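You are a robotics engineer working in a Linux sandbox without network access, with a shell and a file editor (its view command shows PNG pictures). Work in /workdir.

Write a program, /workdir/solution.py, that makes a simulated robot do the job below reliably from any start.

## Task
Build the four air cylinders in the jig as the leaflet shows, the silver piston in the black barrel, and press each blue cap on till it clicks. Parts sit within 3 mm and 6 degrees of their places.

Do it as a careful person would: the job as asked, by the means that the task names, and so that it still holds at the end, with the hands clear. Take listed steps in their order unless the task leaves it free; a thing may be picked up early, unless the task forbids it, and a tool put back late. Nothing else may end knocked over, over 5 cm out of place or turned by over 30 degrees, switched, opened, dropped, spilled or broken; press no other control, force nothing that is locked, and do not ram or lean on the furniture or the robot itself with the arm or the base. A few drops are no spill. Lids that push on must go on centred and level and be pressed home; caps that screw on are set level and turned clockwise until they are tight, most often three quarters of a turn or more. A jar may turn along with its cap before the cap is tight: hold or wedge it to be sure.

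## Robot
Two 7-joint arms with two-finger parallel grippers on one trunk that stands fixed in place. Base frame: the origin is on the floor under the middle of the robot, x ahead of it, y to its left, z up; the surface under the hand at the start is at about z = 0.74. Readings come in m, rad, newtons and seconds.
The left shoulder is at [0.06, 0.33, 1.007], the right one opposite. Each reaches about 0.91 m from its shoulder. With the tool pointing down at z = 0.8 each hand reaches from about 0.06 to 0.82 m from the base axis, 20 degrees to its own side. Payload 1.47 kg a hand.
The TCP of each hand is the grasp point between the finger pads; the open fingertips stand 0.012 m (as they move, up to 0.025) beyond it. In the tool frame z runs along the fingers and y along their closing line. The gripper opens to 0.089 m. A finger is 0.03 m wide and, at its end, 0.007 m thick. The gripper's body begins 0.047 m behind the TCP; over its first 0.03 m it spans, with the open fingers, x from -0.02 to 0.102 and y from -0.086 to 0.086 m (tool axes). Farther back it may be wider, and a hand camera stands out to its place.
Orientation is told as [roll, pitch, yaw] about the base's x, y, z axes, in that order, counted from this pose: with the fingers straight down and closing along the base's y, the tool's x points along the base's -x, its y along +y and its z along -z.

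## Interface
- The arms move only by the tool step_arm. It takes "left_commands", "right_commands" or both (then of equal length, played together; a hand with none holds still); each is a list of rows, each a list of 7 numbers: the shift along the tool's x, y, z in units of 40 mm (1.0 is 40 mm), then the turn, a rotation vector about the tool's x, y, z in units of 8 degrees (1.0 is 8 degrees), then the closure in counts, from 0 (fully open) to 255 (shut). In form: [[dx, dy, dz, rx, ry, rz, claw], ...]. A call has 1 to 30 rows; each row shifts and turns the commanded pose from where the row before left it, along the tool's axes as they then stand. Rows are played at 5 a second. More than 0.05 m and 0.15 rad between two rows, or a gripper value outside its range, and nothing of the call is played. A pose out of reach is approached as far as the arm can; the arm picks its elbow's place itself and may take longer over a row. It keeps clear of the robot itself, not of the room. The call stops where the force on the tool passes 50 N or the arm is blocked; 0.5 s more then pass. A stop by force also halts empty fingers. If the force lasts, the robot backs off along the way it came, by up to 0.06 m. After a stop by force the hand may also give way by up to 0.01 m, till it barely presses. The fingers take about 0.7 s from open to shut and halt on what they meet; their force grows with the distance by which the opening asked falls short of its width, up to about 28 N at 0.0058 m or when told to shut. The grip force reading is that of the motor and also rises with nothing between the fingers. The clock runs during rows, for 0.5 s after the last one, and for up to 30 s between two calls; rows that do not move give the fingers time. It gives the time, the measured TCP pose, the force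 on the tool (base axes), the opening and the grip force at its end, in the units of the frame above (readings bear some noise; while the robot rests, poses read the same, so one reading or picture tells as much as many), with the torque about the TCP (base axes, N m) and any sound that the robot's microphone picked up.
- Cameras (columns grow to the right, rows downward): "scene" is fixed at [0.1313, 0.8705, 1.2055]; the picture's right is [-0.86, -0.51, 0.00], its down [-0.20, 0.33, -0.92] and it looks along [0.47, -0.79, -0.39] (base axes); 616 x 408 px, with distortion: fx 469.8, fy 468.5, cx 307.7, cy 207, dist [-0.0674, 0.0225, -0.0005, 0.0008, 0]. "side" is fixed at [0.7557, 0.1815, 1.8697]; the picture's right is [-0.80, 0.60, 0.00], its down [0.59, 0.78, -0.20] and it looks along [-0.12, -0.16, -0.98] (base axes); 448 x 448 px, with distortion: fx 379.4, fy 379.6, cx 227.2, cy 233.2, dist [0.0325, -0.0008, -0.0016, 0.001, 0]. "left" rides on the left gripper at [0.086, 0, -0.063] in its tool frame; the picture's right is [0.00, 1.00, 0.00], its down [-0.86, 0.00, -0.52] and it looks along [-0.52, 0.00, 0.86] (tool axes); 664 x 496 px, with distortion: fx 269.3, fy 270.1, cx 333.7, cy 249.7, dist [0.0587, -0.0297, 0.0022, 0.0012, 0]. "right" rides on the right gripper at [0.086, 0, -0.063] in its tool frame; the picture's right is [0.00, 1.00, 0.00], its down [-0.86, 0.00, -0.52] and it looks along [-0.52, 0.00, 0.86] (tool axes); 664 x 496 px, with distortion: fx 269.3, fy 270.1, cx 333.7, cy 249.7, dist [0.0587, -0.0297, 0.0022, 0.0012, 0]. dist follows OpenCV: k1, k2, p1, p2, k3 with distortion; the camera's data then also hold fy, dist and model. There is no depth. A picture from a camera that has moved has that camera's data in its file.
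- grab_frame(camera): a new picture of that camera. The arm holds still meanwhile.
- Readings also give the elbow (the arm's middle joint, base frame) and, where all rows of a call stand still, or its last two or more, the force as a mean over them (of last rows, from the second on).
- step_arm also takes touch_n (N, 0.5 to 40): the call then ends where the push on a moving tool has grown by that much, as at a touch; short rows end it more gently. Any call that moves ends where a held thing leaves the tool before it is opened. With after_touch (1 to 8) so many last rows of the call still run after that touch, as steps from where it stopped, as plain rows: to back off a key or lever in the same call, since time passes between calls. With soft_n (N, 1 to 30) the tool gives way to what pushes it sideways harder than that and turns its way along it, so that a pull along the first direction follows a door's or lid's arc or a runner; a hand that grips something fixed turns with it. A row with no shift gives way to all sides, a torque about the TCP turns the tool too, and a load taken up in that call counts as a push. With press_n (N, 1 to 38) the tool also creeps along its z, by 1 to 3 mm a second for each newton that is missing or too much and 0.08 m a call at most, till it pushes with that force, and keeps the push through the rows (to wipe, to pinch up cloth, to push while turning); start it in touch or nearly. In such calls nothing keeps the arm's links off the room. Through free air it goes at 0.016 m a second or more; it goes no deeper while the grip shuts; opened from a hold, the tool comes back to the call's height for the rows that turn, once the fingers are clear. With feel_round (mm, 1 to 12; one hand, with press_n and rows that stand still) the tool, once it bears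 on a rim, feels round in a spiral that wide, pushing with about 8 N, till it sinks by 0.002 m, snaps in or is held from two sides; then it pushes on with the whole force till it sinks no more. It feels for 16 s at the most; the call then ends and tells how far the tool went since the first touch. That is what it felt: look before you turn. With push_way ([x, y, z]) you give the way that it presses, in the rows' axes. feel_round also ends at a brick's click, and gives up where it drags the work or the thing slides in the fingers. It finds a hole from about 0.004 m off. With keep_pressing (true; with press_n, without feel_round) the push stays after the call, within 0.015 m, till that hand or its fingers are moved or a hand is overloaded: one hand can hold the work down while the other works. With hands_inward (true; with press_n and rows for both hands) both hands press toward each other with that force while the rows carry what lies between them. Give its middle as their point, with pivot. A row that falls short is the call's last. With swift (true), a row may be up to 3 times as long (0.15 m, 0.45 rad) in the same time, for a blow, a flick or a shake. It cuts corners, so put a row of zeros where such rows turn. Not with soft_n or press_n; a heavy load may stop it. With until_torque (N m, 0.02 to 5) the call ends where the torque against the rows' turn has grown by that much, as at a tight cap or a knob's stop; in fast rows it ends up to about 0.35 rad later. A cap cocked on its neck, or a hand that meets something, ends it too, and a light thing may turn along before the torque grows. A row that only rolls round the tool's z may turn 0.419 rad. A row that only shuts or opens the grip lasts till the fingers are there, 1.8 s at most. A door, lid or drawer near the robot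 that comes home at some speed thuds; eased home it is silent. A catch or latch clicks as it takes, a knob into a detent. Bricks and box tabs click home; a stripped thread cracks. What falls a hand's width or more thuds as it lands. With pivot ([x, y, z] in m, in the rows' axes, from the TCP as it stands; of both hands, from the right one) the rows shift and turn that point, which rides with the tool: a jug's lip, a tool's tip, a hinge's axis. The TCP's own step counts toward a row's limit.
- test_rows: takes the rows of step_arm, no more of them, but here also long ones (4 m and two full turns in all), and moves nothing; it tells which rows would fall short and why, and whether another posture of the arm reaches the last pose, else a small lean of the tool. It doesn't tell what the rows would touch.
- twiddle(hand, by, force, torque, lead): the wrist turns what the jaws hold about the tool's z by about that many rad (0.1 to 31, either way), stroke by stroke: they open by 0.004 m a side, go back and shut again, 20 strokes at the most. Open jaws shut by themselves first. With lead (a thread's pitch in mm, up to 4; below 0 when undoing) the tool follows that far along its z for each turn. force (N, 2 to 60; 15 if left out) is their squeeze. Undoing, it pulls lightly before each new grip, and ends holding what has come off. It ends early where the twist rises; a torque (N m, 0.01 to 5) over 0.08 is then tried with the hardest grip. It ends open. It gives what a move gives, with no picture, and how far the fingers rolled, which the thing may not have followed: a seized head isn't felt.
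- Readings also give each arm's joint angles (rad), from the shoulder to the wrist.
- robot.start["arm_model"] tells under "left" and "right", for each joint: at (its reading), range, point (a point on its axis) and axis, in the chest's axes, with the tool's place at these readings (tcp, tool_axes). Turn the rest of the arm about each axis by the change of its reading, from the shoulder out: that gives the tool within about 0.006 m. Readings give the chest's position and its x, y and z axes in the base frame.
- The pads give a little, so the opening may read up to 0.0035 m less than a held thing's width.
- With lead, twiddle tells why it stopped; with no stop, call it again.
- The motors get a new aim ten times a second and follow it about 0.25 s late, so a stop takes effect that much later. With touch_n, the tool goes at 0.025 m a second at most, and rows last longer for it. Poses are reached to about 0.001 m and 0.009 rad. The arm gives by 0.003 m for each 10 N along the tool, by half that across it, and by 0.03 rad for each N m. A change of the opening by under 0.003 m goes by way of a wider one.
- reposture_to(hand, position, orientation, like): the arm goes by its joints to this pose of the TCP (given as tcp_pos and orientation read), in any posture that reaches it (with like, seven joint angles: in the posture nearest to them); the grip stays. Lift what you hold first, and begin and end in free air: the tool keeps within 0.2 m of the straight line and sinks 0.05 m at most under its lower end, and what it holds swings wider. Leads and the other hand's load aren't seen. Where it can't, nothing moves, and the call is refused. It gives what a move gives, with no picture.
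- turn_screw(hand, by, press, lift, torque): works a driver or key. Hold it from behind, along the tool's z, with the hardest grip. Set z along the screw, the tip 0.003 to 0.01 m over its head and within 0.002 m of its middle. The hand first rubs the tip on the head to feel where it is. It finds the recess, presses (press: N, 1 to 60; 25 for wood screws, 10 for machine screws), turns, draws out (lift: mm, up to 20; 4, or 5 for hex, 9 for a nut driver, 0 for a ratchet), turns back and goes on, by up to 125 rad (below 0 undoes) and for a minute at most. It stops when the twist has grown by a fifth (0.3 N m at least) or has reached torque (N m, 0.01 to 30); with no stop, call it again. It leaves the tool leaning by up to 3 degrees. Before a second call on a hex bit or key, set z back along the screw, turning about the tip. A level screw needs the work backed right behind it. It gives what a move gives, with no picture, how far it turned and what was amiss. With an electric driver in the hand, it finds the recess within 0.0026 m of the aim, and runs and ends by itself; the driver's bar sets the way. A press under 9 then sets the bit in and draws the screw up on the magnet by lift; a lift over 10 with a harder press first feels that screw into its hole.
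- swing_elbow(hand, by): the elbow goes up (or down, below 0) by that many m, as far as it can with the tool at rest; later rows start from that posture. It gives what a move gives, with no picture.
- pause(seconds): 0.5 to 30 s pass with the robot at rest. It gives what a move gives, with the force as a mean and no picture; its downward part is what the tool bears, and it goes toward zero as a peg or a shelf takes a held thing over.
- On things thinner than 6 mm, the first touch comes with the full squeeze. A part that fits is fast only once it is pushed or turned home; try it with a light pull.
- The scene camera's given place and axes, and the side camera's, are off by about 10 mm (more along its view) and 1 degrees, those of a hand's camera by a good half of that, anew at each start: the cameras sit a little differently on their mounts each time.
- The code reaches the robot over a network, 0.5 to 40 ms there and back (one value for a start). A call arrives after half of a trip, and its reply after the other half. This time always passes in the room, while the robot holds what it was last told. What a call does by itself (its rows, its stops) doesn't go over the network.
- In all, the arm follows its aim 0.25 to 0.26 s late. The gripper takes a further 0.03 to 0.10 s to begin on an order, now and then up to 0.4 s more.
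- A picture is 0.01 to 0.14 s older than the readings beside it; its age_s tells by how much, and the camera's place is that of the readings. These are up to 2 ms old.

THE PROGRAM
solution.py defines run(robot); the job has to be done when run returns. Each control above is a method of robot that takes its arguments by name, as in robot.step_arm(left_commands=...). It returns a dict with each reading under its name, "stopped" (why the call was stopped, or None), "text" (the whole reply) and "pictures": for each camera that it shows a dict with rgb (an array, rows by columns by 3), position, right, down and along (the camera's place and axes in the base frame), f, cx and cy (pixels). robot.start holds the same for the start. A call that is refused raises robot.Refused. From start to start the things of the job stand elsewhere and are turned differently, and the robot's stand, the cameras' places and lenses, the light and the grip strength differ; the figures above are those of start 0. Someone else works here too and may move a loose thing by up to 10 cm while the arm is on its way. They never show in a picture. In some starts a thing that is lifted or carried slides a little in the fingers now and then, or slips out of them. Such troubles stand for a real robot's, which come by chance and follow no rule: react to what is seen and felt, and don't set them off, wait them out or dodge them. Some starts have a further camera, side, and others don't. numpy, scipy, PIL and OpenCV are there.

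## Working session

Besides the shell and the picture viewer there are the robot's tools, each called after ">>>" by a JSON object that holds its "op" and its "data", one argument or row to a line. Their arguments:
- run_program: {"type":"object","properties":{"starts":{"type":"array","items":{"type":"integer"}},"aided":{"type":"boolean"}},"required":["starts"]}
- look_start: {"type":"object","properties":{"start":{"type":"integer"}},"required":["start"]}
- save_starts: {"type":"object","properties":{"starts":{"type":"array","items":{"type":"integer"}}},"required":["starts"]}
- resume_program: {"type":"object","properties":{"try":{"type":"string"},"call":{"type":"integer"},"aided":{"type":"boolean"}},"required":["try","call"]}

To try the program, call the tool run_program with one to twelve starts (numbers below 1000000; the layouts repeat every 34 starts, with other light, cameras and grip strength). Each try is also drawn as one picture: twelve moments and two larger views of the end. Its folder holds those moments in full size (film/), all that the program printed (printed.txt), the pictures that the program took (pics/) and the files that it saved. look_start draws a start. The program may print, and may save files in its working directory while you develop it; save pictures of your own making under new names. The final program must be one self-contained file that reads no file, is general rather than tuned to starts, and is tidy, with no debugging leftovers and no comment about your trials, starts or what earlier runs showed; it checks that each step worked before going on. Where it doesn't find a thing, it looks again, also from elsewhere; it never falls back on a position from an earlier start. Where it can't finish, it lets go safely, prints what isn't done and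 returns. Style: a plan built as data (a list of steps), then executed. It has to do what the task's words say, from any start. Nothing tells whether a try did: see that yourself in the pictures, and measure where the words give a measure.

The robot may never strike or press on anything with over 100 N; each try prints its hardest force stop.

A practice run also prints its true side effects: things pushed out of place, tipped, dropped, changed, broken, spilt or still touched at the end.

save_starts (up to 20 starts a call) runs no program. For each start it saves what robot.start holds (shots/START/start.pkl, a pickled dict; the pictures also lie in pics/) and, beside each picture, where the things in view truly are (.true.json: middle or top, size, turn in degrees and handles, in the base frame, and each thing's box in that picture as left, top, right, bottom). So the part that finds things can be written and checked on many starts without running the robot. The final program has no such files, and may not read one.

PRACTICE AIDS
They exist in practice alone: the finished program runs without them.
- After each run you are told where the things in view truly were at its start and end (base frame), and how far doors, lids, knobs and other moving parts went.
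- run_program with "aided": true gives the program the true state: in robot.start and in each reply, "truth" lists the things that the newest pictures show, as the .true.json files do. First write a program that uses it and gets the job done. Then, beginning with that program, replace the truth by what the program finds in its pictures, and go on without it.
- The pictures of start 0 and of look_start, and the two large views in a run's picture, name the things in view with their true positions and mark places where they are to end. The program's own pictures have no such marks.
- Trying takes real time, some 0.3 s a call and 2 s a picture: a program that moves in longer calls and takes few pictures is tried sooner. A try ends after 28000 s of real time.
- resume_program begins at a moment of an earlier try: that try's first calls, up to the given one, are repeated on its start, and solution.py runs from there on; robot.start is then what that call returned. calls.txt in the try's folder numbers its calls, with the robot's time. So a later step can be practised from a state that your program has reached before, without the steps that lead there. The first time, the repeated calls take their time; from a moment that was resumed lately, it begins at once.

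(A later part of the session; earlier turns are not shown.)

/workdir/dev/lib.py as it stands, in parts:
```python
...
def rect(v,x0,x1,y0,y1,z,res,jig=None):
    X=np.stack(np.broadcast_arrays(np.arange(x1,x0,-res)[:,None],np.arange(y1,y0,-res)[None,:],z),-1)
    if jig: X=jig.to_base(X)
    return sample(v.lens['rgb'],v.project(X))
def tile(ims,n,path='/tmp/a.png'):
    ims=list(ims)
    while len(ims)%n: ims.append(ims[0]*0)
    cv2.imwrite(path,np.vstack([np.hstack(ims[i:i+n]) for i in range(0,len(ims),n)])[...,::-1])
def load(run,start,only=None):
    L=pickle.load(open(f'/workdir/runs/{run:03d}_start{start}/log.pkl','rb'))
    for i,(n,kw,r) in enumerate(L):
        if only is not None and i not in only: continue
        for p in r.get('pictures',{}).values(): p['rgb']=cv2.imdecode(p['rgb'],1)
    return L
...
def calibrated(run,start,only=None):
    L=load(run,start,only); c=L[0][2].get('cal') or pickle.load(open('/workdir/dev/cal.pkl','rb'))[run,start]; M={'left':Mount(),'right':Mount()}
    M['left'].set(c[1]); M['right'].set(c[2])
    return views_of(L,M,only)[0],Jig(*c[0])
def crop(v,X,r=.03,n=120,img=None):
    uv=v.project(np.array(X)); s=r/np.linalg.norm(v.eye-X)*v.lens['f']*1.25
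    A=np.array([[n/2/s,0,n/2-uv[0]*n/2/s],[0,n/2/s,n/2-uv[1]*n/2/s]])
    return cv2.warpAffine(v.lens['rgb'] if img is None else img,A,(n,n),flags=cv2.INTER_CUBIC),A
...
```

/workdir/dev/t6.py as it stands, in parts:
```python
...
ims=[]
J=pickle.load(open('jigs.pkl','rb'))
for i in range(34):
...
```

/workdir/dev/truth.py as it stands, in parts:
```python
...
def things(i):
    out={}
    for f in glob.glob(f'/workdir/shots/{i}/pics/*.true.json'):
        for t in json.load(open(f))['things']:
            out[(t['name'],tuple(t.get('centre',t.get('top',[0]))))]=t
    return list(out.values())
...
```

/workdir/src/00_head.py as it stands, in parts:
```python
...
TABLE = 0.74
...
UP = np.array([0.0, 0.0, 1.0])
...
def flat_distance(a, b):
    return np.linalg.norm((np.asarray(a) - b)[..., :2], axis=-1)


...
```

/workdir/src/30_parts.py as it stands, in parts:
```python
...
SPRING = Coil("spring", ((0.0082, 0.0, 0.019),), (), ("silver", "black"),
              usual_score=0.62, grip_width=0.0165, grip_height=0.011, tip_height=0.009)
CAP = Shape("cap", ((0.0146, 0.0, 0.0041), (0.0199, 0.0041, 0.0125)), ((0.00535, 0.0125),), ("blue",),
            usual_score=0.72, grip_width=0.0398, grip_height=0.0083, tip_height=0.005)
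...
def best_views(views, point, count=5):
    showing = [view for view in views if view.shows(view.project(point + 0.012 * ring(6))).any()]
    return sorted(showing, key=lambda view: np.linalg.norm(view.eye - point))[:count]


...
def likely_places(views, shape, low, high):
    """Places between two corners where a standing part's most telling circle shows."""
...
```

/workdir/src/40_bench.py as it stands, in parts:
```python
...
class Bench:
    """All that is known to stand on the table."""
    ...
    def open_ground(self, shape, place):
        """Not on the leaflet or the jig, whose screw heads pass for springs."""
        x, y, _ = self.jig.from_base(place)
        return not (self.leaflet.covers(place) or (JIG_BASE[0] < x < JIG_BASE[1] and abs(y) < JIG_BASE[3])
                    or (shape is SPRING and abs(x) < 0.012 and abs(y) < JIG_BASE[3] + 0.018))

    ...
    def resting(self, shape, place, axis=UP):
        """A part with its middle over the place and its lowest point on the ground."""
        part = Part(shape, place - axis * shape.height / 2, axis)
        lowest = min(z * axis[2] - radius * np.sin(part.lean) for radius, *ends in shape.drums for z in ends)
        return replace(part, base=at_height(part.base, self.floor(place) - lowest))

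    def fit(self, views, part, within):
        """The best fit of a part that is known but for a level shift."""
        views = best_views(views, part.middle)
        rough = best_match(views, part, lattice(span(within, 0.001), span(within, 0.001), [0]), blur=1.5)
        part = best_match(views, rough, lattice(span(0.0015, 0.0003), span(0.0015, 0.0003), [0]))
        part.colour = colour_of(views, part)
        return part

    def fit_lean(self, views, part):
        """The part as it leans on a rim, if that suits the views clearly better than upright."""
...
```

```bash
cd /workdir/dev && cat > t13.py <<'EOF'
from lib import *
run,st,a,b=map(int,sys.argv[1:5])
L=load(run,st,[])
for i in range(a,min(b+1,len(L))):
    n,kw,r=L[i]
    if n=='grab_frame': print(i,n,kw); continue
    h=kw.get('hand') or ('left' if 'left_commands' in kw else 'right')
    print(i,n,h,len(kw.get(h+'_commands',[])),{k:v for k,v in kw.items() if k.endswith('_n')},r.get('clock'),np.array(r.get(h+'_tcp_pos',0)),np.array(r.get(h+'_orientation',0)).round(2),np.array(r.get(h+'_joint angles',0)).round(2),r.get(h+'_ft_force'),r.get(h+'_width'),(r.get('stopped') or '')[:40],r.get('heard',''),r.get('refused',''))
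EOF
python3 t13.py 8 21 276 292; python3 -c "
import pickle
L=pickle.load(open('/workdir/runs/008_start21/log.pkl','rb')); print(L[289][2]['text']); print(L[290][2]['text'])"
```

```text
276 step_arm right 16 {'touch_n': 7} 447.3 [0.5693 0.1159 0.8132] [ 0.    0.   -1.57] [ 0.66  0.9   0.09  1.16 -0.08  1.09 -0.81] [0.0, 0.9, 0.8] 0.0164   
277 step_arm right 1 {} 448.2 [0.5692 0.116  0.8132] [ 0.    0.   -1.57] [ 0.66  0.9   0.09  1.16 -0.08  1.09 -0.81] [0.6, 0.7, 0.3] 0.0287   
278 step_arm right 2 {} 449.2 [0.5686 0.1159 0.8409] [ 0.    0.   -1.57] [ 0.66  0.86  0.1   1.14 -0.08  1.14 -0.81] [0.0, -0.7, 0.0] 0.0287   
279 step_arm right 5 {} 451.2 [0.5665 0.0823 0.8398] [ 0.    0.   -1.57] [ 0.62  0.76  0.1   1.32 -0.08  1.07 -0.84] [-0.2, 0.7, 0.2] 0.0886   
280 grab_frame {'camera': 'right'}
281 step_arm right 11 {} 454.0 [0.5403 0.0956 0.8415] [-0.    0.   -2.47] [ 0.76  0.71 -0.05  1.39  0.04  1.04  0.03] [-0.4, -0.7, 0.1] 0.0886   
282 grab_frame {'camera': 'right'}
283 step_arm right 24 {} 459.4 [0.5672 0.1177 0.8805] [ 0.   -0.    0.12] [ 0.5   0.86  0.4   1.07 -0.32  1.26 -2.4 ] [0.3, -0.2, 0.1] 0.0886   
284 grab_frame {'camera': 'right'}
285 step_arm right 18 {} 463.7 [0.5678 0.1173 0.8811] [-0.    0.   -1.68] [ 0.66  0.83  0.11  1.07 -0.08  1.24 -0.7 ] [0.3, -0.7, 0.1] 0.0886   
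286 grab_frame {'camera': 'right'}
287 step_arm right 19 {} 468.1 [0.5676 0.1172 0.8797] [ 0.   -0.    2.61] [ 0.87  0.85 -0.26  1.07  0.21  1.25  1.16] [0.1, 0.1, -0.2] 0.0886   
288 grab_frame {'camera': 'right'}
289 step_arm right 20 {} 473.8 [ 0.3826 -0.3387  0.973 ] [ 0.   -0.   -1.87] [ 0.54 -0.58 -0.48  2.49 -0.28  1.19 -1.04] [-0.4, 0.6, 0.9] 0.0886 stopped in row 17 (right hand): the arm   
290 step_arm right 7 {} 475.2 [ 0.3716 -0.3637  0.9785] [ 0.   -0.   -1.77] [ 0.52 -0.65 -0.52  2.5  -0.33  1.24 -1.17] [-0.3, 0.6, -0.8] 0.0886 stopped in row 5 (right hand): the arm w  
clock: 473.8
left_tcp_pos: [0.3512, 0.4208, 0.9896]
left_orientation: [0.0, 0.0, 1.571]
left_ft_force: [0.7, -0.6, -0.4]
left_moment: [0.02, 0.01, -0.06]
left_width: 0.0887
left_gripper_force: 0.1
left_joint angles: [-0.321, -0.592, 0.016, 2.508, 0.009, 1.225, -1.881]
left_elbow: [-0.0529, 0.2922, 1.2786]
right_tcp_pos: [0.3826, -0.3387, 0.973]
right_orientation: [0.002, -0.002, -1.871]
right_ft_force: [-0.4, 0.6, 0.9]
right_moment: [0.0, 0.0, 0.02]
right_width: 0.0886
right_gripper_force: 0.0
right_joint angles: [0.536, -0.585, -0.482, 2.494, -0.283, 1.192, -1.038]
right_elbow: [-0.0335, -0.4145, 1.2771]
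right joints allow a turn about the tool's z of: [5.585, -2.967]
the right forearm leant on something, up to 35 N
chest position: [-0.0, -0.0, 1.0069]
chest axes: [[1.0, 0.0, 0.0], [0.0, 1.0, 0.0], [0.0, 0.0, 1.0]]
hardest press of base, trunk or arm so far: 33 N
stops so far: 1
stopped in row 17 (right hand): the arm was blocked; the commanded pose is now the measured one
clock: 475.2
left_tcp_pos: [0.3514, 0.4211, 0.9893]
left_orientation: [0.0, 0.0, 1.571]
left_ft_force: [0.0, -0.4, 0.1]
left_moment: [0.02, 0.0, 0.02]
left_width: 0.0887
left_gripper_force: 0.0
left_joint angles: [-0.321, -0.592, 0.016, 2.508, 0.009, 1.225, -1.881]
left_elbow: [-0.0516, 0.2913, 1.2804]
right_tcp_pos: [0.3716, -0.3637, 0.9785]
right_orientation: [0.0, -0.003, -1.774]
right_ft_force: [-0.3, 0.6, -0.8]
right_moment: [-0.02, 0.0, 0.02]
right_width: 0.0886
right_gripper_force: 0.0
right_joint angles: [0.517, -0.646, -0.522, 2.501, -0.326, 1.236, -1.171]
right_elbow: [-0.05, -0.4202, 1.2674]
right joints allow a turn about the tool's z of: [5.76, -2.793]
the right forearm leant on something, up to 25 N
chest position: [0.0002, 0.0004, 1.0069]
chest axes: [[1.0, 0.0, -0.0002], [0.0, 1.0, -0.0004], [0.0002, 0.0004, 1.0]]
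hardest press of base, trunk or arm so far: 33 N
stops so far: 2
stopped in row 5 (right hand): the arm was blocked; the commanded pose is now the measured one
```

```bash
cd /workdir/runs/008_start21 && ls . film; tail -5 calls.txt; grep -l "leant" ../*/calls.txt; cd /workdir/dev; python3 - <<'EOF'
import pickle,glob
for f in sorted(glob.glob('/workdir/runs/*/log.pkl')):
    try: L=pickle.load(open(f,'rb'))
    except Exception as e: print(f,e); continue
    ys=[]
    for i,e in enumerate(L):
        try: n,kw,r=e
        except: continue
        t=r.get('text','')
        if 'leant' in t: print(f,i,[l for l in t.split('\n') if 'leant' in l or 'right_elbow' in l])
        if 'right_elbow' in r and i>2: ys.append((r['right_elbow'][1],r['right_elbow'][0],r['right_elbow'][2]))
    print(f[14:26],min(ys) if ys else '', [l for l in t.split('\n') if 'hardest' in l])
EOF
```

```text
.:
calls.txt
film
film.png
log.pkl
pics
printed.txt
solution.py

film:
00_0s.png
01_26s.png
02_49s.png
03_73s.png
04_102s.png
05_129s.png
06_167s.png
07_212s.png
08_266s.png
09_314s.png
10_386s.png
11_475s.png
286 463.7 s grab_frame
287 468.1 s step_arm
288 468.2 s grab_frame
289 473.8 s step_arm
290 475.2 s step_armTraceback (most recent call last):
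  File "<stdin>", line 12, in <module>
NameError: name 't' is not defined
```

```bash
cd /workdir/dev; python3 - <<'EOF'
import pickle,glob
for f in sorted(glob.glob('/workdir/runs/*/log.pkl')):
    try: L=pickle.load(open(f,'rb'))
    except Exception as e: print(f,e); continue
    ys=[]; t=''
    for i,e in enumerate(L):
        try: n,kw,r=e
        except: continue
        t=r.get('text','') or t
        if 'leant' in r.get('text',''): print(f,i,[l for l in t.split('\n') if 'leant' in l or 'right_elbow' in l or 'right_tcp' in l])
        if 'right_elbow' in r and i>2: ys.append((r['right_elbow'][1],r['right_elbow'][0],r['right_elbow'][2]))
    print(f[14:26],min(ys) if ys else '', [l for l in t.split('\n') if 'hardest' in l])
EOF
```

```text
003_start0/l  []
004_start0/l  []
/workdir/runs/005_start0/log.pkl 1 ['right_tcp_pos: [0.4224, -0.5179, 0.9808]', 'right_elbow: [-0.0066, -0.5079, 1.2347]', 'the right forearm leant on something, up to 30 N']
/workdir/runs/005_start0/log.pkl 2 ['right_tcp_pos: [0.422, -0.5184, 0.9812]', 'right_elbow: [-0.0066, -0.5079, 1.2347]', 'the right forearm leant on something, up to 29 N']
/workdir/runs/005_start0/log.pkl 4 ['right_tcp_pos: [0.4219, -0.5184, 0.9811]', 'right_elbow: [-0.0066, -0.5079, 1.2347]', 'the right forearm leant on something, up to 24 N']
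/workdir/runs/005_start0/log.pkl 6 ['right_tcp_pos: [0.4219, -0.5184, 0.9811]', 'right_elbow: [-0.0066, -0.5079, 1.2347]', 'the right forearm leant on something, up to 23 N']
/workdir/runs/005_start0/log.pkl 8 ['right_tcp_pos: [0.4218, -0.5183, 0.9811]', 'right_elbow: [-0.0014, -0.5076, 1.238]', 'the right forearm leant on something, up to 23 N']
/workdir/runs/005_start0/log.pkl 10 ['right_tcp_pos: [0.4219, -0.5184, 0.9812]', 'right_elbow: [-0.0014, -0.5076, 1.238]', 'the right forearm leant on something, up to 28 N']
/workdir/runs/005_start0/log.pkl 12 ['right_tcp_pos: [0.4218, -0.5184, 0.9811]', 'right_elbow: [-0.0014, -0.5076, 1.238]', 'the right forearm leant on something, up to 22 N']
/workdir/runs/005_start0/log.pkl 14 ['right_tcp_pos: [0.4219, -0.5184, 0.9811]', 'right_elbow: [-0.0014, -0.5076, 1.238]', 'the right forearm leant on something, up to 21 N']
/workdir/runs/005_start0/log.pkl 16 ['right_tcp_pos: [0.4219, -0.5184, 0.9811]', 'right_elbow: [-0.0014, -0.5076, 1.238]', 'the right forearm leant on something, up to 23 N']
/workdir/runs/005_start0/log.pkl 18 ['right_tcp_pos: [0.4219, -0.5184, 0.9811]', 'right_elbow: [-0.0014, -0.5076, 1.238]', 'the right forearm leant on something, up to 29 N']
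/workdir/runs/005_start0/log.pkl 20 ['right_tcp_pos: [0.4219, -0.5185, 0.9811]', 'right_elbow: [-0.0014, -0.5076, 1.238]', 'the right forearm leant on something, up to 20 N']
/workdir/runs/005_start0/log.pkl 22 ['right_tcp_pos: [0.4219, -0.5185, 0.9812]', 'right_elbow: [-0.0014, -0.5076, 1.238]', 'the right forearm leant on something, up to 19 N']
/workdir/runs/005_start0/log.pkl 24 ['right_tcp_pos: [0.4219, -0.5185, 0.9812]', 'right_elbow: [-0.0014, -0.5076, 1.238]', 'the right forearm leant on something, up to 23 N']
/workdir/runs/005_start0/log.pkl 26 ['right_tcp_pos: [0.4219, -0.5185, 0.9811]', 'right_elbow: [-0.0014, -0.5076, 1.238]', 'the right forearm leant on something, up to 19 N']
/workdir/runs/005_start0/log.pkl 28 ['right_tcp_pos: [0.4218, -0.5187, 0.9812]', 'right_elbow: [-0.0014, -0.5076, 1.238]', 'the right forearm leant on something, up to 26 N']
/workdir/runs/005_start0/log.pkl 30 ['right_tcp_pos: [0.4217, -0.5187, 0.9812]', 'right_elbow: [-0.0014, -0.5076, 1.238]', 'the right forearm leant on something, up to 21 N']
/workdir/runs/005_start0/log.pkl 32 ['right_tcp_pos: [0.4217, -0.5187, 0.9812]', 'right_elbow: [-0.0014, -0.5076, 1.238]', 'the right forearm leant on something, up to 22 N']
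/workdir/runs/005_start0/log.pkl 34 ['right_tcp_pos: [0.4218, -0.5187, 0.9812]', 'right_elbow: [-0.0014, -0.5076, 1.238]', 'the right forearm leant on something, up to 19 N']
/workdir/runs/005_start0/log.pkl 36 ['right_tcp_pos: [0.4217, -0.5187, 0.9812]', 'right_elbow: [-0.0014, -0.5076, 1.238]', 'the right forearm leant on something, up to 21 N']
/workdir/runs/005_start0/log.pkl 38 ['right_tcp_pos: [0.4218, -0.5187, 0.9811]', 'right_elbow: [-0.0014, -0.5076, 1.238]', 'the right forearm leant on something, up to 20 N']
/workdir/runs/005_start0/log.pkl 40 ['right_tcp_pos: [0.4217, -0.5188, 0.9811]', 'right_elbow: [-0.0014, -0.5076, 1.238]', 'the right forearm leant on something, up to 19 N']
/workdir/runs/005_start0/log.pkl 42 ['right_tcp_pos: [0.4218, -0.5188, 0.9811]', 'right_elbow: [-0.0014, -0.5076, 1.238]', 'the right forearm leant on something, up to 19 N']
/workdir/runs/005_start0/log.pkl 44 ['right_tcp_pos: [0.4218, -0.5187, 0.9811]', 'right_elbow: [-0.0014, -0.5076, 1.238]', 'the right forearm leant on something, up to 20 N']
/workdir/runs/005_start0/log.pkl 45 ['right_tcp_pos: [0.4217, -0.5188, 0.9811]', 'right_elbow: [-0.0014, -0.5076, 1.238]', 'the right forearm leant on something, up to 33 N']
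/workdir/runs/005_start0/log.pkl 46 ['right_tcp_pos: [0.4005, -0.35, 0.9502]', 'right_elbow: [0.0167, -0.5276, 1.2275]', 'the right forearm leant on something, up to 19 N']
/workdir/runs/005_start0/log.pkl 64 ['right_tcp_pos: [0.4578, -0.266, 0.8542]', 'right_elbow: [0.1617, -0.5736, 1.1453]', 'the right forearm leant on something, up to 48 N']
/workdir/runs/005_start0/log.pkl 66 ['right_tcp_pos: [0.4586, -0.2662, 0.853]', 'right_elbow: [0.1637, -0.5751, 1.1478]', 'the right forearm leant on something, up to 44 N']
/workdir/runs/005_start0/log.pkl 68 ['right_tcp_pos: [0.4148, -0.1968, 0.8168]', 'right_elbow: [0.1975, -0.5522, 1.148]', 'the right forearm leant on something, up to 10 N']
/workdir/runs/005_start0/log.pkl 81 ['right_tcp_pos: [0.6093, -0.4406, 0.9584]', 'right_elbow: [0.1935, -0.5356, 1.1785]', 'the right forearm leant on something, up to 26 N']
/workdir/runs/005_start0/log.pkl 82 ['right_tcp_pos: [0.6095, -0.441, 0.9584]', 'right_elbow: [0.1935, -0.5356, 1.1785]', 'the right forearm leant on something, up to 12 N']
/workdir/runs/005_start0/log.pkl 83 ['right_tcp_pos: [0.6096, -0.4411, 0.9584]', 'right_elbow: [0.1935, -0.5356, 1.1785]', 'the right forearm leant on something, up to 10 N']
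/workdir/runs/005_start0/log.pkl 84 ['right_tcp_pos: [0.6096, -0.4411, 0.9584]', 'right_elbow: [0.1935, -0.5356, 1.1785]', 'the right forearm leant on something, up to 10 N']
005_start0/l (-0.5751, 0.1637, 1.1478) ['hardest press of base, trunk or arm so far: 40 N']
006_start1/l (-0.4284, 0.275, 1.1866) []
006_start12/ (-0.3667, 0.2472, 1.2334) []
006_start16/ (-0.3895, 0.2664, 1.2138) []
006_start21/ (-0.3404, 0.0288, 1.3035) []
007_start0/l (-0.3872, -0.0749, 1.2655) []
007_start1/l (-0.4585, 0.3128, 1.0971) []
007_start12/ (-0.3932, 0.3278, 1.1163) []
008_start2/l (-0.4071, 0.2831, 1.1932) []
/workdir/runs/008_start21/log.pkl 289 ['right_tcp_pos: [0.3826, -0.3387, 0.973]', 'right_elbow: [-0.0335, -0.4145, 1.2771]', 'the right forearm leant on something, up to 35 N']
/workdir/runs/008_start21/log.pkl 290 ['right_tcp_pos: [0.3716, -0.3637, 0.9785]', 'right_elbow: [-0.05, -0.4202, 1.2674]', 'the right forearm leant on something, up to 25 N']
008_start21/ (-0.4202, -0.05, 1.2674) ['hardest press of base, trunk or arm so far: 33 N']
008_start26/ (-0.3991, -0.078, 1.2632) []
008_start27/ (-0.378, -0.074, 1.2715) []
008_start3/l (-0.373, 0.2955, 1.1827) []
008_start31/ (-0.376, 0.2954, 1.1836) []
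008_start4/l (-0.4039, 0.2813, 1.1944) []
008_start5/l (-0.4064, 0.2798, 1.1947) []
008_start6/l (-0.4022, 0.2795, 1.1999) []
008_start7/l (-0.591, -0.0222, 1.1259) []
```

View /workdir/runs/008_start21/film/11_475s.png

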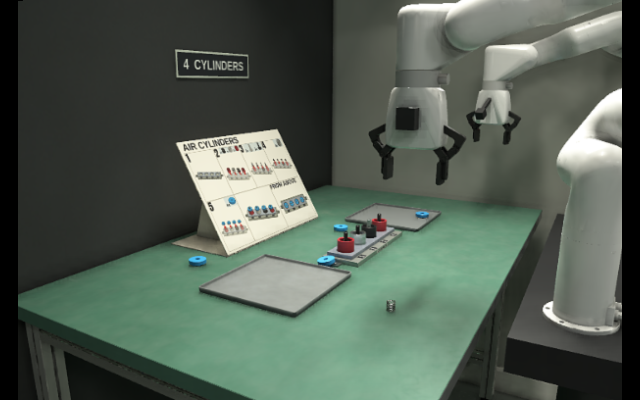

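```bash
cd /workdir/dev; cat > t14.py <<'EOF'
from lib import *
ims=[]
for st in (21,7,2):
    V,jig=calibrated(8,st,list(range(3,22)))
    print(st,jig.pos,jig.yaw,[v.n for v in V])
    for v in (V[0],V[-1]):
        im=rect(v,-.6,.5,-1.0,-.2,0,.003,jig).copy()
        for y in np.arange(-1,-.2,.1): cv2.line(im,(int((-.2-y)/.003),0),(int((-.2-y)/.003),8),(255,255,0)); cv2.putText(im,f'{y:.1f}',(int((-.2-y)/.003)-12,20),0,.3,(255,255,0))
        ims.append(im)
tile(ims,6)
J=pickle.load(open('jigs.pkl','rb')); print(type(J), J if len(str(J))<3000 else str(J)[:3000])
EOF
python3 t14.py
```

```text
21 [0.568 0.15  0.74 ] 2.4891674456881548e-06 [4, 6, 8, 10, 12, 14, 16, 18, 20]
7 [ 0.568  -0.0501  0.74  ] 0.0006684401278098945 [4, 6, 8, 10, 12, 14, 16, 18, 20]
2 [ 0.568  -0.1002  0.74  ] -5.0757886136719784e-05 [4, 6, 8, 10, 12, 14, 16, 18, 20]
<class 'dict'> {0: (np.float64(0.5681042015312668), np.float64(0.051132518478585014), np.float64(0.006277675146457416)), 1: (np.float64(0.5552888109231218), np.float64(-0.15138791734151058), np.float64(-0.010055779049278592)), 2: (np.float64(0.5685324343192322), np.float64(-0.11603204144680287), np.float64(0.02592150409231533)), 3: (np.float64(0.6083978346938732), np.float64(0.011071608276963123), np.float64(0.004840142513463764)), 4: (np.float64(0.5630425179050131), np.float64(-0.10010885413691728), np.float64(0.007525396101688481)), 5: (np.float64(0.5639686328778104), np.float64(-0.10110342236365422), np.float64(-0.001495147580835703)), 6: (np.float64(0.5586841869592715), np.float64(-0.09520431094664467), np.float64(0.003976750802696044)), 7: (np.float64(0.5727929756903233), np.float64(-0.05641150329925396), np.float64(-0.0006413625169129396)), 8: (np.float64(0.5677799940280217), np.float64(-0.1471354011629084), np.float64(0.010005140846266969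)), 9: (np.float64(0.5730307847359895), np.float64(-0.09780421669999632), np.float64(0.002515220862301406)), 10: (np.float64(0.5681714028033096), np.float64(-0.0019847066905725437), np.float64(0.0062576032298200445)), 11: (np.float64(0.5624544400434844), np.float64(0.05170067413757721), np.float64(0.0067351285369449815)), 12: (np.float64(0.5565011986152127), np.float64(0.004257994749379834), np.float64(-0.0027161859115203612)), 13: (np.float64(0.5750737928775997), np.float64(-0.04986071275403363), np.float64(0.005400545894911152)), 14: (np.float64(0.568151991028209), np.float64(0.04747003596728571), np.float64(0.009403175642853307)), 15: (np.float64(0.5614047036188158), np.float64(0.0009200131703990821), np.float64(-0.0004284629069416204)), 16: (np.float64(0.5384570279174361), np.float64(-0.057111922779338194), np.float64(0.002324216085798926)), 17: (np.float64(0.6182810568738862), np.float64(-0.0984531994052491), np.float64(0.0018522891365179233)), 18: (np.float64(0.56384507006423), np.float64(-0.04716840901428721), np.float64(0.0011395098656030256)), 19: (np.float64(0.5618820475452426), np.float64(-0.05084258011318633), np.float64(-0.003897377547637176)), 20: (np.float64(0.562857007083775), np.float64(-0.04919848185663973), np.float64(0.0022270886567251824)), 21: (np.float64(0.5626970971320138), np.float64(0.1452074187671227), np.float64(-0.006638461472574709)), 22: (np.float64(0.5686001806372596), np.float64(-0.09920089073473141), np.float64(-0.0012886425915930421)), 23: (np.float64(0.5617064541911118), np.float64(-0.05199810345010268), np.float64(-0.0005700898334349878)), 24: (np.float64(0.5650788257099776), np.float64(-0.008728422551252852), np.float64(-0.0014368236152493292)), 25: (np.float64(0.6128982000534231), np.float64(-0.0444553944971956), np.float64(0.01224148791018682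)), 26: (np.float64(0.5644174783684515), np.float64(-0.05485513916969874), np.float64(-0.00017389900069369663)), 27: (np.float64(0.5655458856319706), np.float64(0.0018833329265245738), np.float64(-0.005976410270904908)), 28: (np.float64(0.55995
```

View /tmp/a.png

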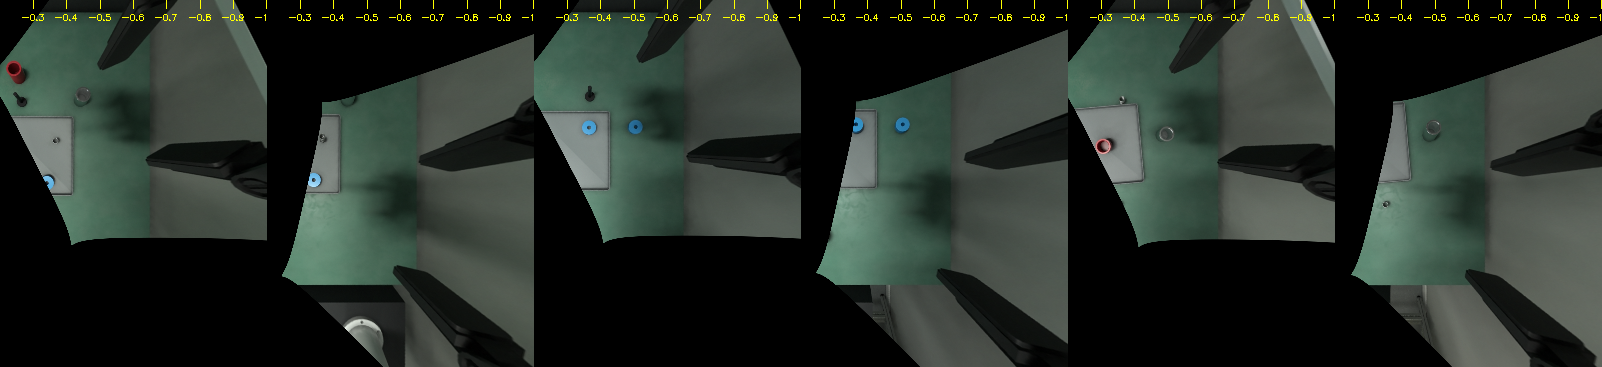

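```bash
cd /workdir/dev; python3 - <<'EOF'
import pickle,glob,numpy as np
np.set_printoptions(precision=3,suppress=True)
for f in sorted(glob.glob('/workdir/runs/00[78]*/log.pkl')):
    L=pickle.load(open(f,'rb'))
    for i,(n,kw,r) in enumerate(L):
        if 'left the tool' in (r.get('stopped') or ''):
            h=kw.get('hand') or ('left' if 'left_commands' in kw else 'right')
            p=[e[2] for e in L[:i] if h+'_tcp_pos' in e[2]][-1]
            print(f[14:26],i,n,len(kw.get(h+'_commands',[])),r['stopped'][:30],round(r['clock']-p['clock'],1),np.array(p[h+'_tcp_pos']),np.array(r[h+'_tcp_pos']),p[h+'_width'],r[h+'_width'],r.get('heard'))
EOF
grep -A8 slipped ../runs/008*/printed.txt | grep -E "slipped|found|  at" | cut -c9-150
```

```text
007_start0/l 340 step_arm 4 stopped in row 2 (left hand):  1.0 [0.57  0.148 0.821] [0.57  0.147 0.832] 0.0152 0.016 None
007_start0/l 364 step_arm 8 stopped in row 3 (left hand):  1.0 [0.571 0.149 0.834] [0.571 0.149 0.834] 0.0168 0.0224 None
007_start0/l 394 step_arm 8 stopped in row 5 (left hand):  1.5 [0.571 0.083 0.821] [0.57  0.083 0.821] 0.0175 0.0155 None
007_start1/l 280 step_arm 4 stopped in row 2 (right hand): 0.9 [ 0.568 -0.052  0.821] [ 0.568 -0.051  0.829] 0.0164 0.0157 None
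007_start1/l 304 step_arm 8 stopped in row 6 (right hand): 1.7 [ 0.569 -0.051  0.834] [ 0.568 -0.051  0.834] 0.0188 0.0161 None
007_start1/l 334 step_arm 8 stopped in row 5 (right hand): 1.4 [ 0.571 -0.117  0.821] [ 0.569 -0.118  0.822] 0.0184 0.0155 None
007_start1/l 366 reposture_to 0 stopped (right hand): the held 1.0 [ 0.568 -0.182  0.838] [ 0.568 -0.182  0.841] 0.0159 0.0159 None
007_start12/ 335 step_arm 8 stopped in row 5 (left hand):  1.4 [0.571 0.099 0.821] [0.57  0.099 0.821] 0.0181 0.0155 None
007_start12/ 366 step_arm 8 stopped in row 6 (right hand): 1.7 [0.57  0.035 0.821] [0.569 0.034 0.822] 0.0182 0.0156 None
007_start12/ 396 step_arm 8 stopped in row 5 (right hand): 1.5 [ 0.57  -0.032  0.821] [ 0.569 -0.032  0.822] 0.0184 0.0161 None
007_start12/ 441 step_arm 4 stopped in row 2 (left hand):  0.8 [ 0.57  -0.099  0.821] [ 0.57  -0.099  0.83 ] 0.0163 0.0159 None
008_start21/ 47 step_arm 12 stopped in row 7 (left hand):  2.0 [0.7   0.175 0.779] [0.658 0.185 0.856] 0.0395 0.0 None
008_start26/ 385 step_arm 11 stopped in row 11 (right hand) 4.2 [0.569 0.05  0.83 ] [ 0.427 -0.081  0.844] 0.0388 0.0 None
008_start5/l 360 step_arm 14 stopped in row 14 (left hand): 3.2 [ 0.369 -0.001  0.769] [ 0.566 -0.065  0.843] 0.0387 0.0 None
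008_start6/l 385 step_arm 12 stopped in row 7 (right hand): 1.9 [ 0.427 -0.081  0.768] [ 0.458 -0.064  0.844] 0.0401 0.0 None
008_start6/l 402 step_arm 13 stopped in row 12 (right hand) 2.8 [0.367 0.    0.769] [ 0.535 -0.003  0.845] 0.039 0.0002 None
```

```bash
cd /workdir/runs; for s in 5 6 21 26 31 7 3 2 4 27; do echo "== $s"; awk '/in pocket [0-9] [0-9]/{st=$(NF-4) $(NF-1)} /in hand/{ if ($4>1) printf "%s slide %s(%s) | ", st,$4,$3} /left the tool/{printf "%s OUT | ", st} /^found/{if (st!="") printf "F %s %s %s | ", $3,$4,$5} /missed/{printf "%s missed | ",st}' 008_start$s/printed.txt; echo; done
```

```text
== 5
barrel1 slide 11(49) | barrel1 slide 9(65) | spring3 slide 6(308) | cap2 OUT | F cap [ 0.4666 | cap3 slide 4(495) | 
== 6
barrel3 missed | F barrel [0.3657 0.1943 | cap1 OUT | F cap [ 0.4252 | cap1 OUT | F cap [0.3909 0.0392 | 
== 21
barrel1 OUT | F barrel [0.7025 0.1729 | 
== 26
F barrel [ 0.6953 | spring2 slide 4(246) | cap1 OUT | F cap [ 0.4235 | 
== 31
barrel1 missed | F barrel [0.7904 0.4912 | 
== 7

== 3

== 2
spring1 missed | F spring [ 0.4483 | spring1 slide 2(250) | 
== 4
barrel4 slide 6(100) | 
== 27
```

```bash
cd /workdir/dev; cat t9.py; cat truth.py; cat > t15.py <<'EOF'
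from lib import *
ims=[]
for run,st,shape,p in ((8,21,CAP,(0.585,0.313)),(6,21,CAP,(0.585,0.313)),(8,31,SPRING,(.77,-.386))):
    V,jig=calibrated(run,st,list(range(3,42)))
    b=Bench(jig,V); p=np.array([*p,TABLE])
    P=likely_places(V,shape,*b.corners); P=[q for q in P if b.open_ground(shape,q)]
    d=[flat_distance(q,p) for q in P]; k=int(np.argmin(d)); print(st,k,len(P),d[k])
    f=b.fit(V,b.resting(shape,p),.006); print(f,f.base,f.score,f.rgb)
    g=b.fit_lean(best_views(V,p),f); print(g.base,g.axis,g.score)
    ims+=[crop(v,p+.01*UP,.03,200)[0] for v in best_views(V,p)]
    print([t for t in things(st) if flat_distance(t.get('middle',t.get('pos',p)),p)<.02][:1])
tile(ims,5)
EOF
python3 t15.py
```

```text
from lib import *
class R:
    Refused=Exception
for run,st in eval(sys.argv[1]):
    L=load(run,st,[]); ns=[i for i,l in enumerate(L) if l[0]=='grab_frame'][:18]
    V,jig=calibrated(run,st,ns); t=time.time(); R.start=L[0][2]
    b=Builder(R); b.jig=jig
    import io,contextlib
    with contextlib.redirect_stdout(io.StringIO()):
        b.bench=Bench(jig,V); b.bench.take_stock(V,*b.bench.corners,20)
    T=things(st%34); t=time.time()-t
    print(st,round(t),[round(t.score,2) for t in b.bench.trays],'miss',[(t['name'],t['centre']) for t in T if not any(p.shape is shape_of(t) and flat_distance(p.base,t['centre'])<.004 for p in b.bench.loose)],
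      'extra',[(str(p),p.base,round(p.score,2)) for p in b.bench.loose if not any(p.shape is shape_of(t) and flat_distance(p.base,t['centre'])<.004 for t in T)])
    print('  ',' '.join(f'{p.colour[0]}{p.shape.name[0].upper()} {p.score:.2f}/{p.rgb[1]:.2f}' for p in b.bench.loose if p.colour in('black','silver')))
    t=time.time(); o=[]
    for s in PLAN:
        c=b.choose(s)
        if c: p,g,d=c; b.bench.loose.remove(p); o.append(f'{g.arm.name[0]}{"" if d else "*%.2f"%g.tilt}:{g.cost:.1f}')
        else: o.append('NONE')
    print('  ',*o,round(time.time()-t))
import json,glob,numpy as np,pickle
def things(i):
    out={}
    for f in glob.glob(f'/workdir/shots/{i}/pics/*.true.json'):
        for t in json.load(open(f))['things']:
            out[(t['name'],tuple(t.get('centre',t.get('top',[0]))))]=t
    return list(out.values())
if __name__=='__main__':
    import cv2
    im=np.full((800,1400,3),255,np.uint8)
    col={'cylinder barrel':(0,0,255),'piston rod':(0,0,0),'return spring':(0,160,0),'end cap':(255,100,0)}
    for i in range(34):
        T=things(i); s=pickle.load(open(f'/workdir/shots/{i}/start.pkl','rb'))
        P=np.array([t['centre'] for t in T])
        d=np.linalg.norm(P[:,None,:2]-P[None,:,:2],axis=2)+np.eye(len(P))
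        print(i,len(T),set(t['tilt'] for t in T),sorted(set(t['foot_top_z'][0] for t in T)),P.min(0)[:2],P.max(0)[:2],round(d.min(),3),s['left_tcp_pos'],s['right_tcp_pos'],s['chest position'],list(s['pictures']), s['pictures']['left']['f'],s['pictures']['left']['rgb'].shape)
        for t in T:
            cv2.circle(im,(int(700-t['centre'][1]*1200),int(1150-t['centre'][0]*1200)),4,col.get(t['name'],(255,0,255)),-1)
    for x in np.arange(.3,.95,.1): cv2.putText(im,f'{x:.1f}',(0,int(1150-x*1200)),0,.5,0)
    for y in np.arange(-.5,.55,.1): cv2.putText(im,f'{y:.1f}',(int(690-y*1200),790),0,.5,0)
    cv2.imwrite('/tmp/a.png',im)
tray 0.53 [ 0.604 -0.154  0.74 ] -0.02
tray 0.53 [0.618 0.458 0.74 ] -0.02
21 3 198 0.00054526963991721
blue cap [0.5858 0.3138 0.74  ] 0.5625328611519558 [0.6176 1.4978 1.9186]
  lean blue cap 0.56 0.98 [0.17 0.07 0.98]
[0.5847 0.3122 0.7427] [0.1713 0.0731 0.9825] 0.9773153921796297
[{'name': 'cylinder barrel', 'centre': [0.7, 0.176, 0.757], 'size': [0.04, 0.04, 0.035], 'yaw': -66.0, 'tilt': 0, 'foot_top_z': [0.74, 0.775], 'box': [314, 305, 337, 336]}]
tray 0.54 [ 0.604 -0.152  0.74 ] -0.02
tray 0.52 [0.618 0.46  0.74 ] 0.02
21 3 192 0.0007612970040457697
blue cap [0.5867 0.315  0.74  ] 0.5361409357541767 [0.5959 1.4394 1.8166]
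  lean blue cap 0.54 0.95 [0.17 0.07 0.98]
[0.5845 0.3123 0.7427] [0.1713 0.0731 0.9825] 0.9524760336292415
[{'name': 'cylinder barrel', 'centre': [0.7, 0.176, 0.757], 'size': [0.04, 0.04, 0.035], 'yaw': -66.0, 'tilt': 0, 'foot_top_z': [0.74, 0.775], 'box': [314, 305, 337, 336]}]
tray 0.49 [ 0.668 -0.312  0.74 ] 0.02
tray 0.54 [0.67  0.308 0.74 ] 0.0
31 4 75 0.0028554258988610797
silver spring [ 0.7697 -0.3857  0.744 ] 0.4963769815884831 [0.8799 0.9316 0.9224]
  lean silver spring 0.5 0.5 [0. 0. 1.]
[ 0.7697 -0.3857  0.744 ] [0. 0. 1.] 0.4963769815884831
[{'name': 'cylinder barrel', 'centre': [0.731, 0.478, 0.757], 'size': [0.04, 0.04, 0.035], 'yaw': 131.0, 'tilt': 0, 'foot_top_z': [0.74, 0.775], 'box': [508, 319, 537, 349]}]
```

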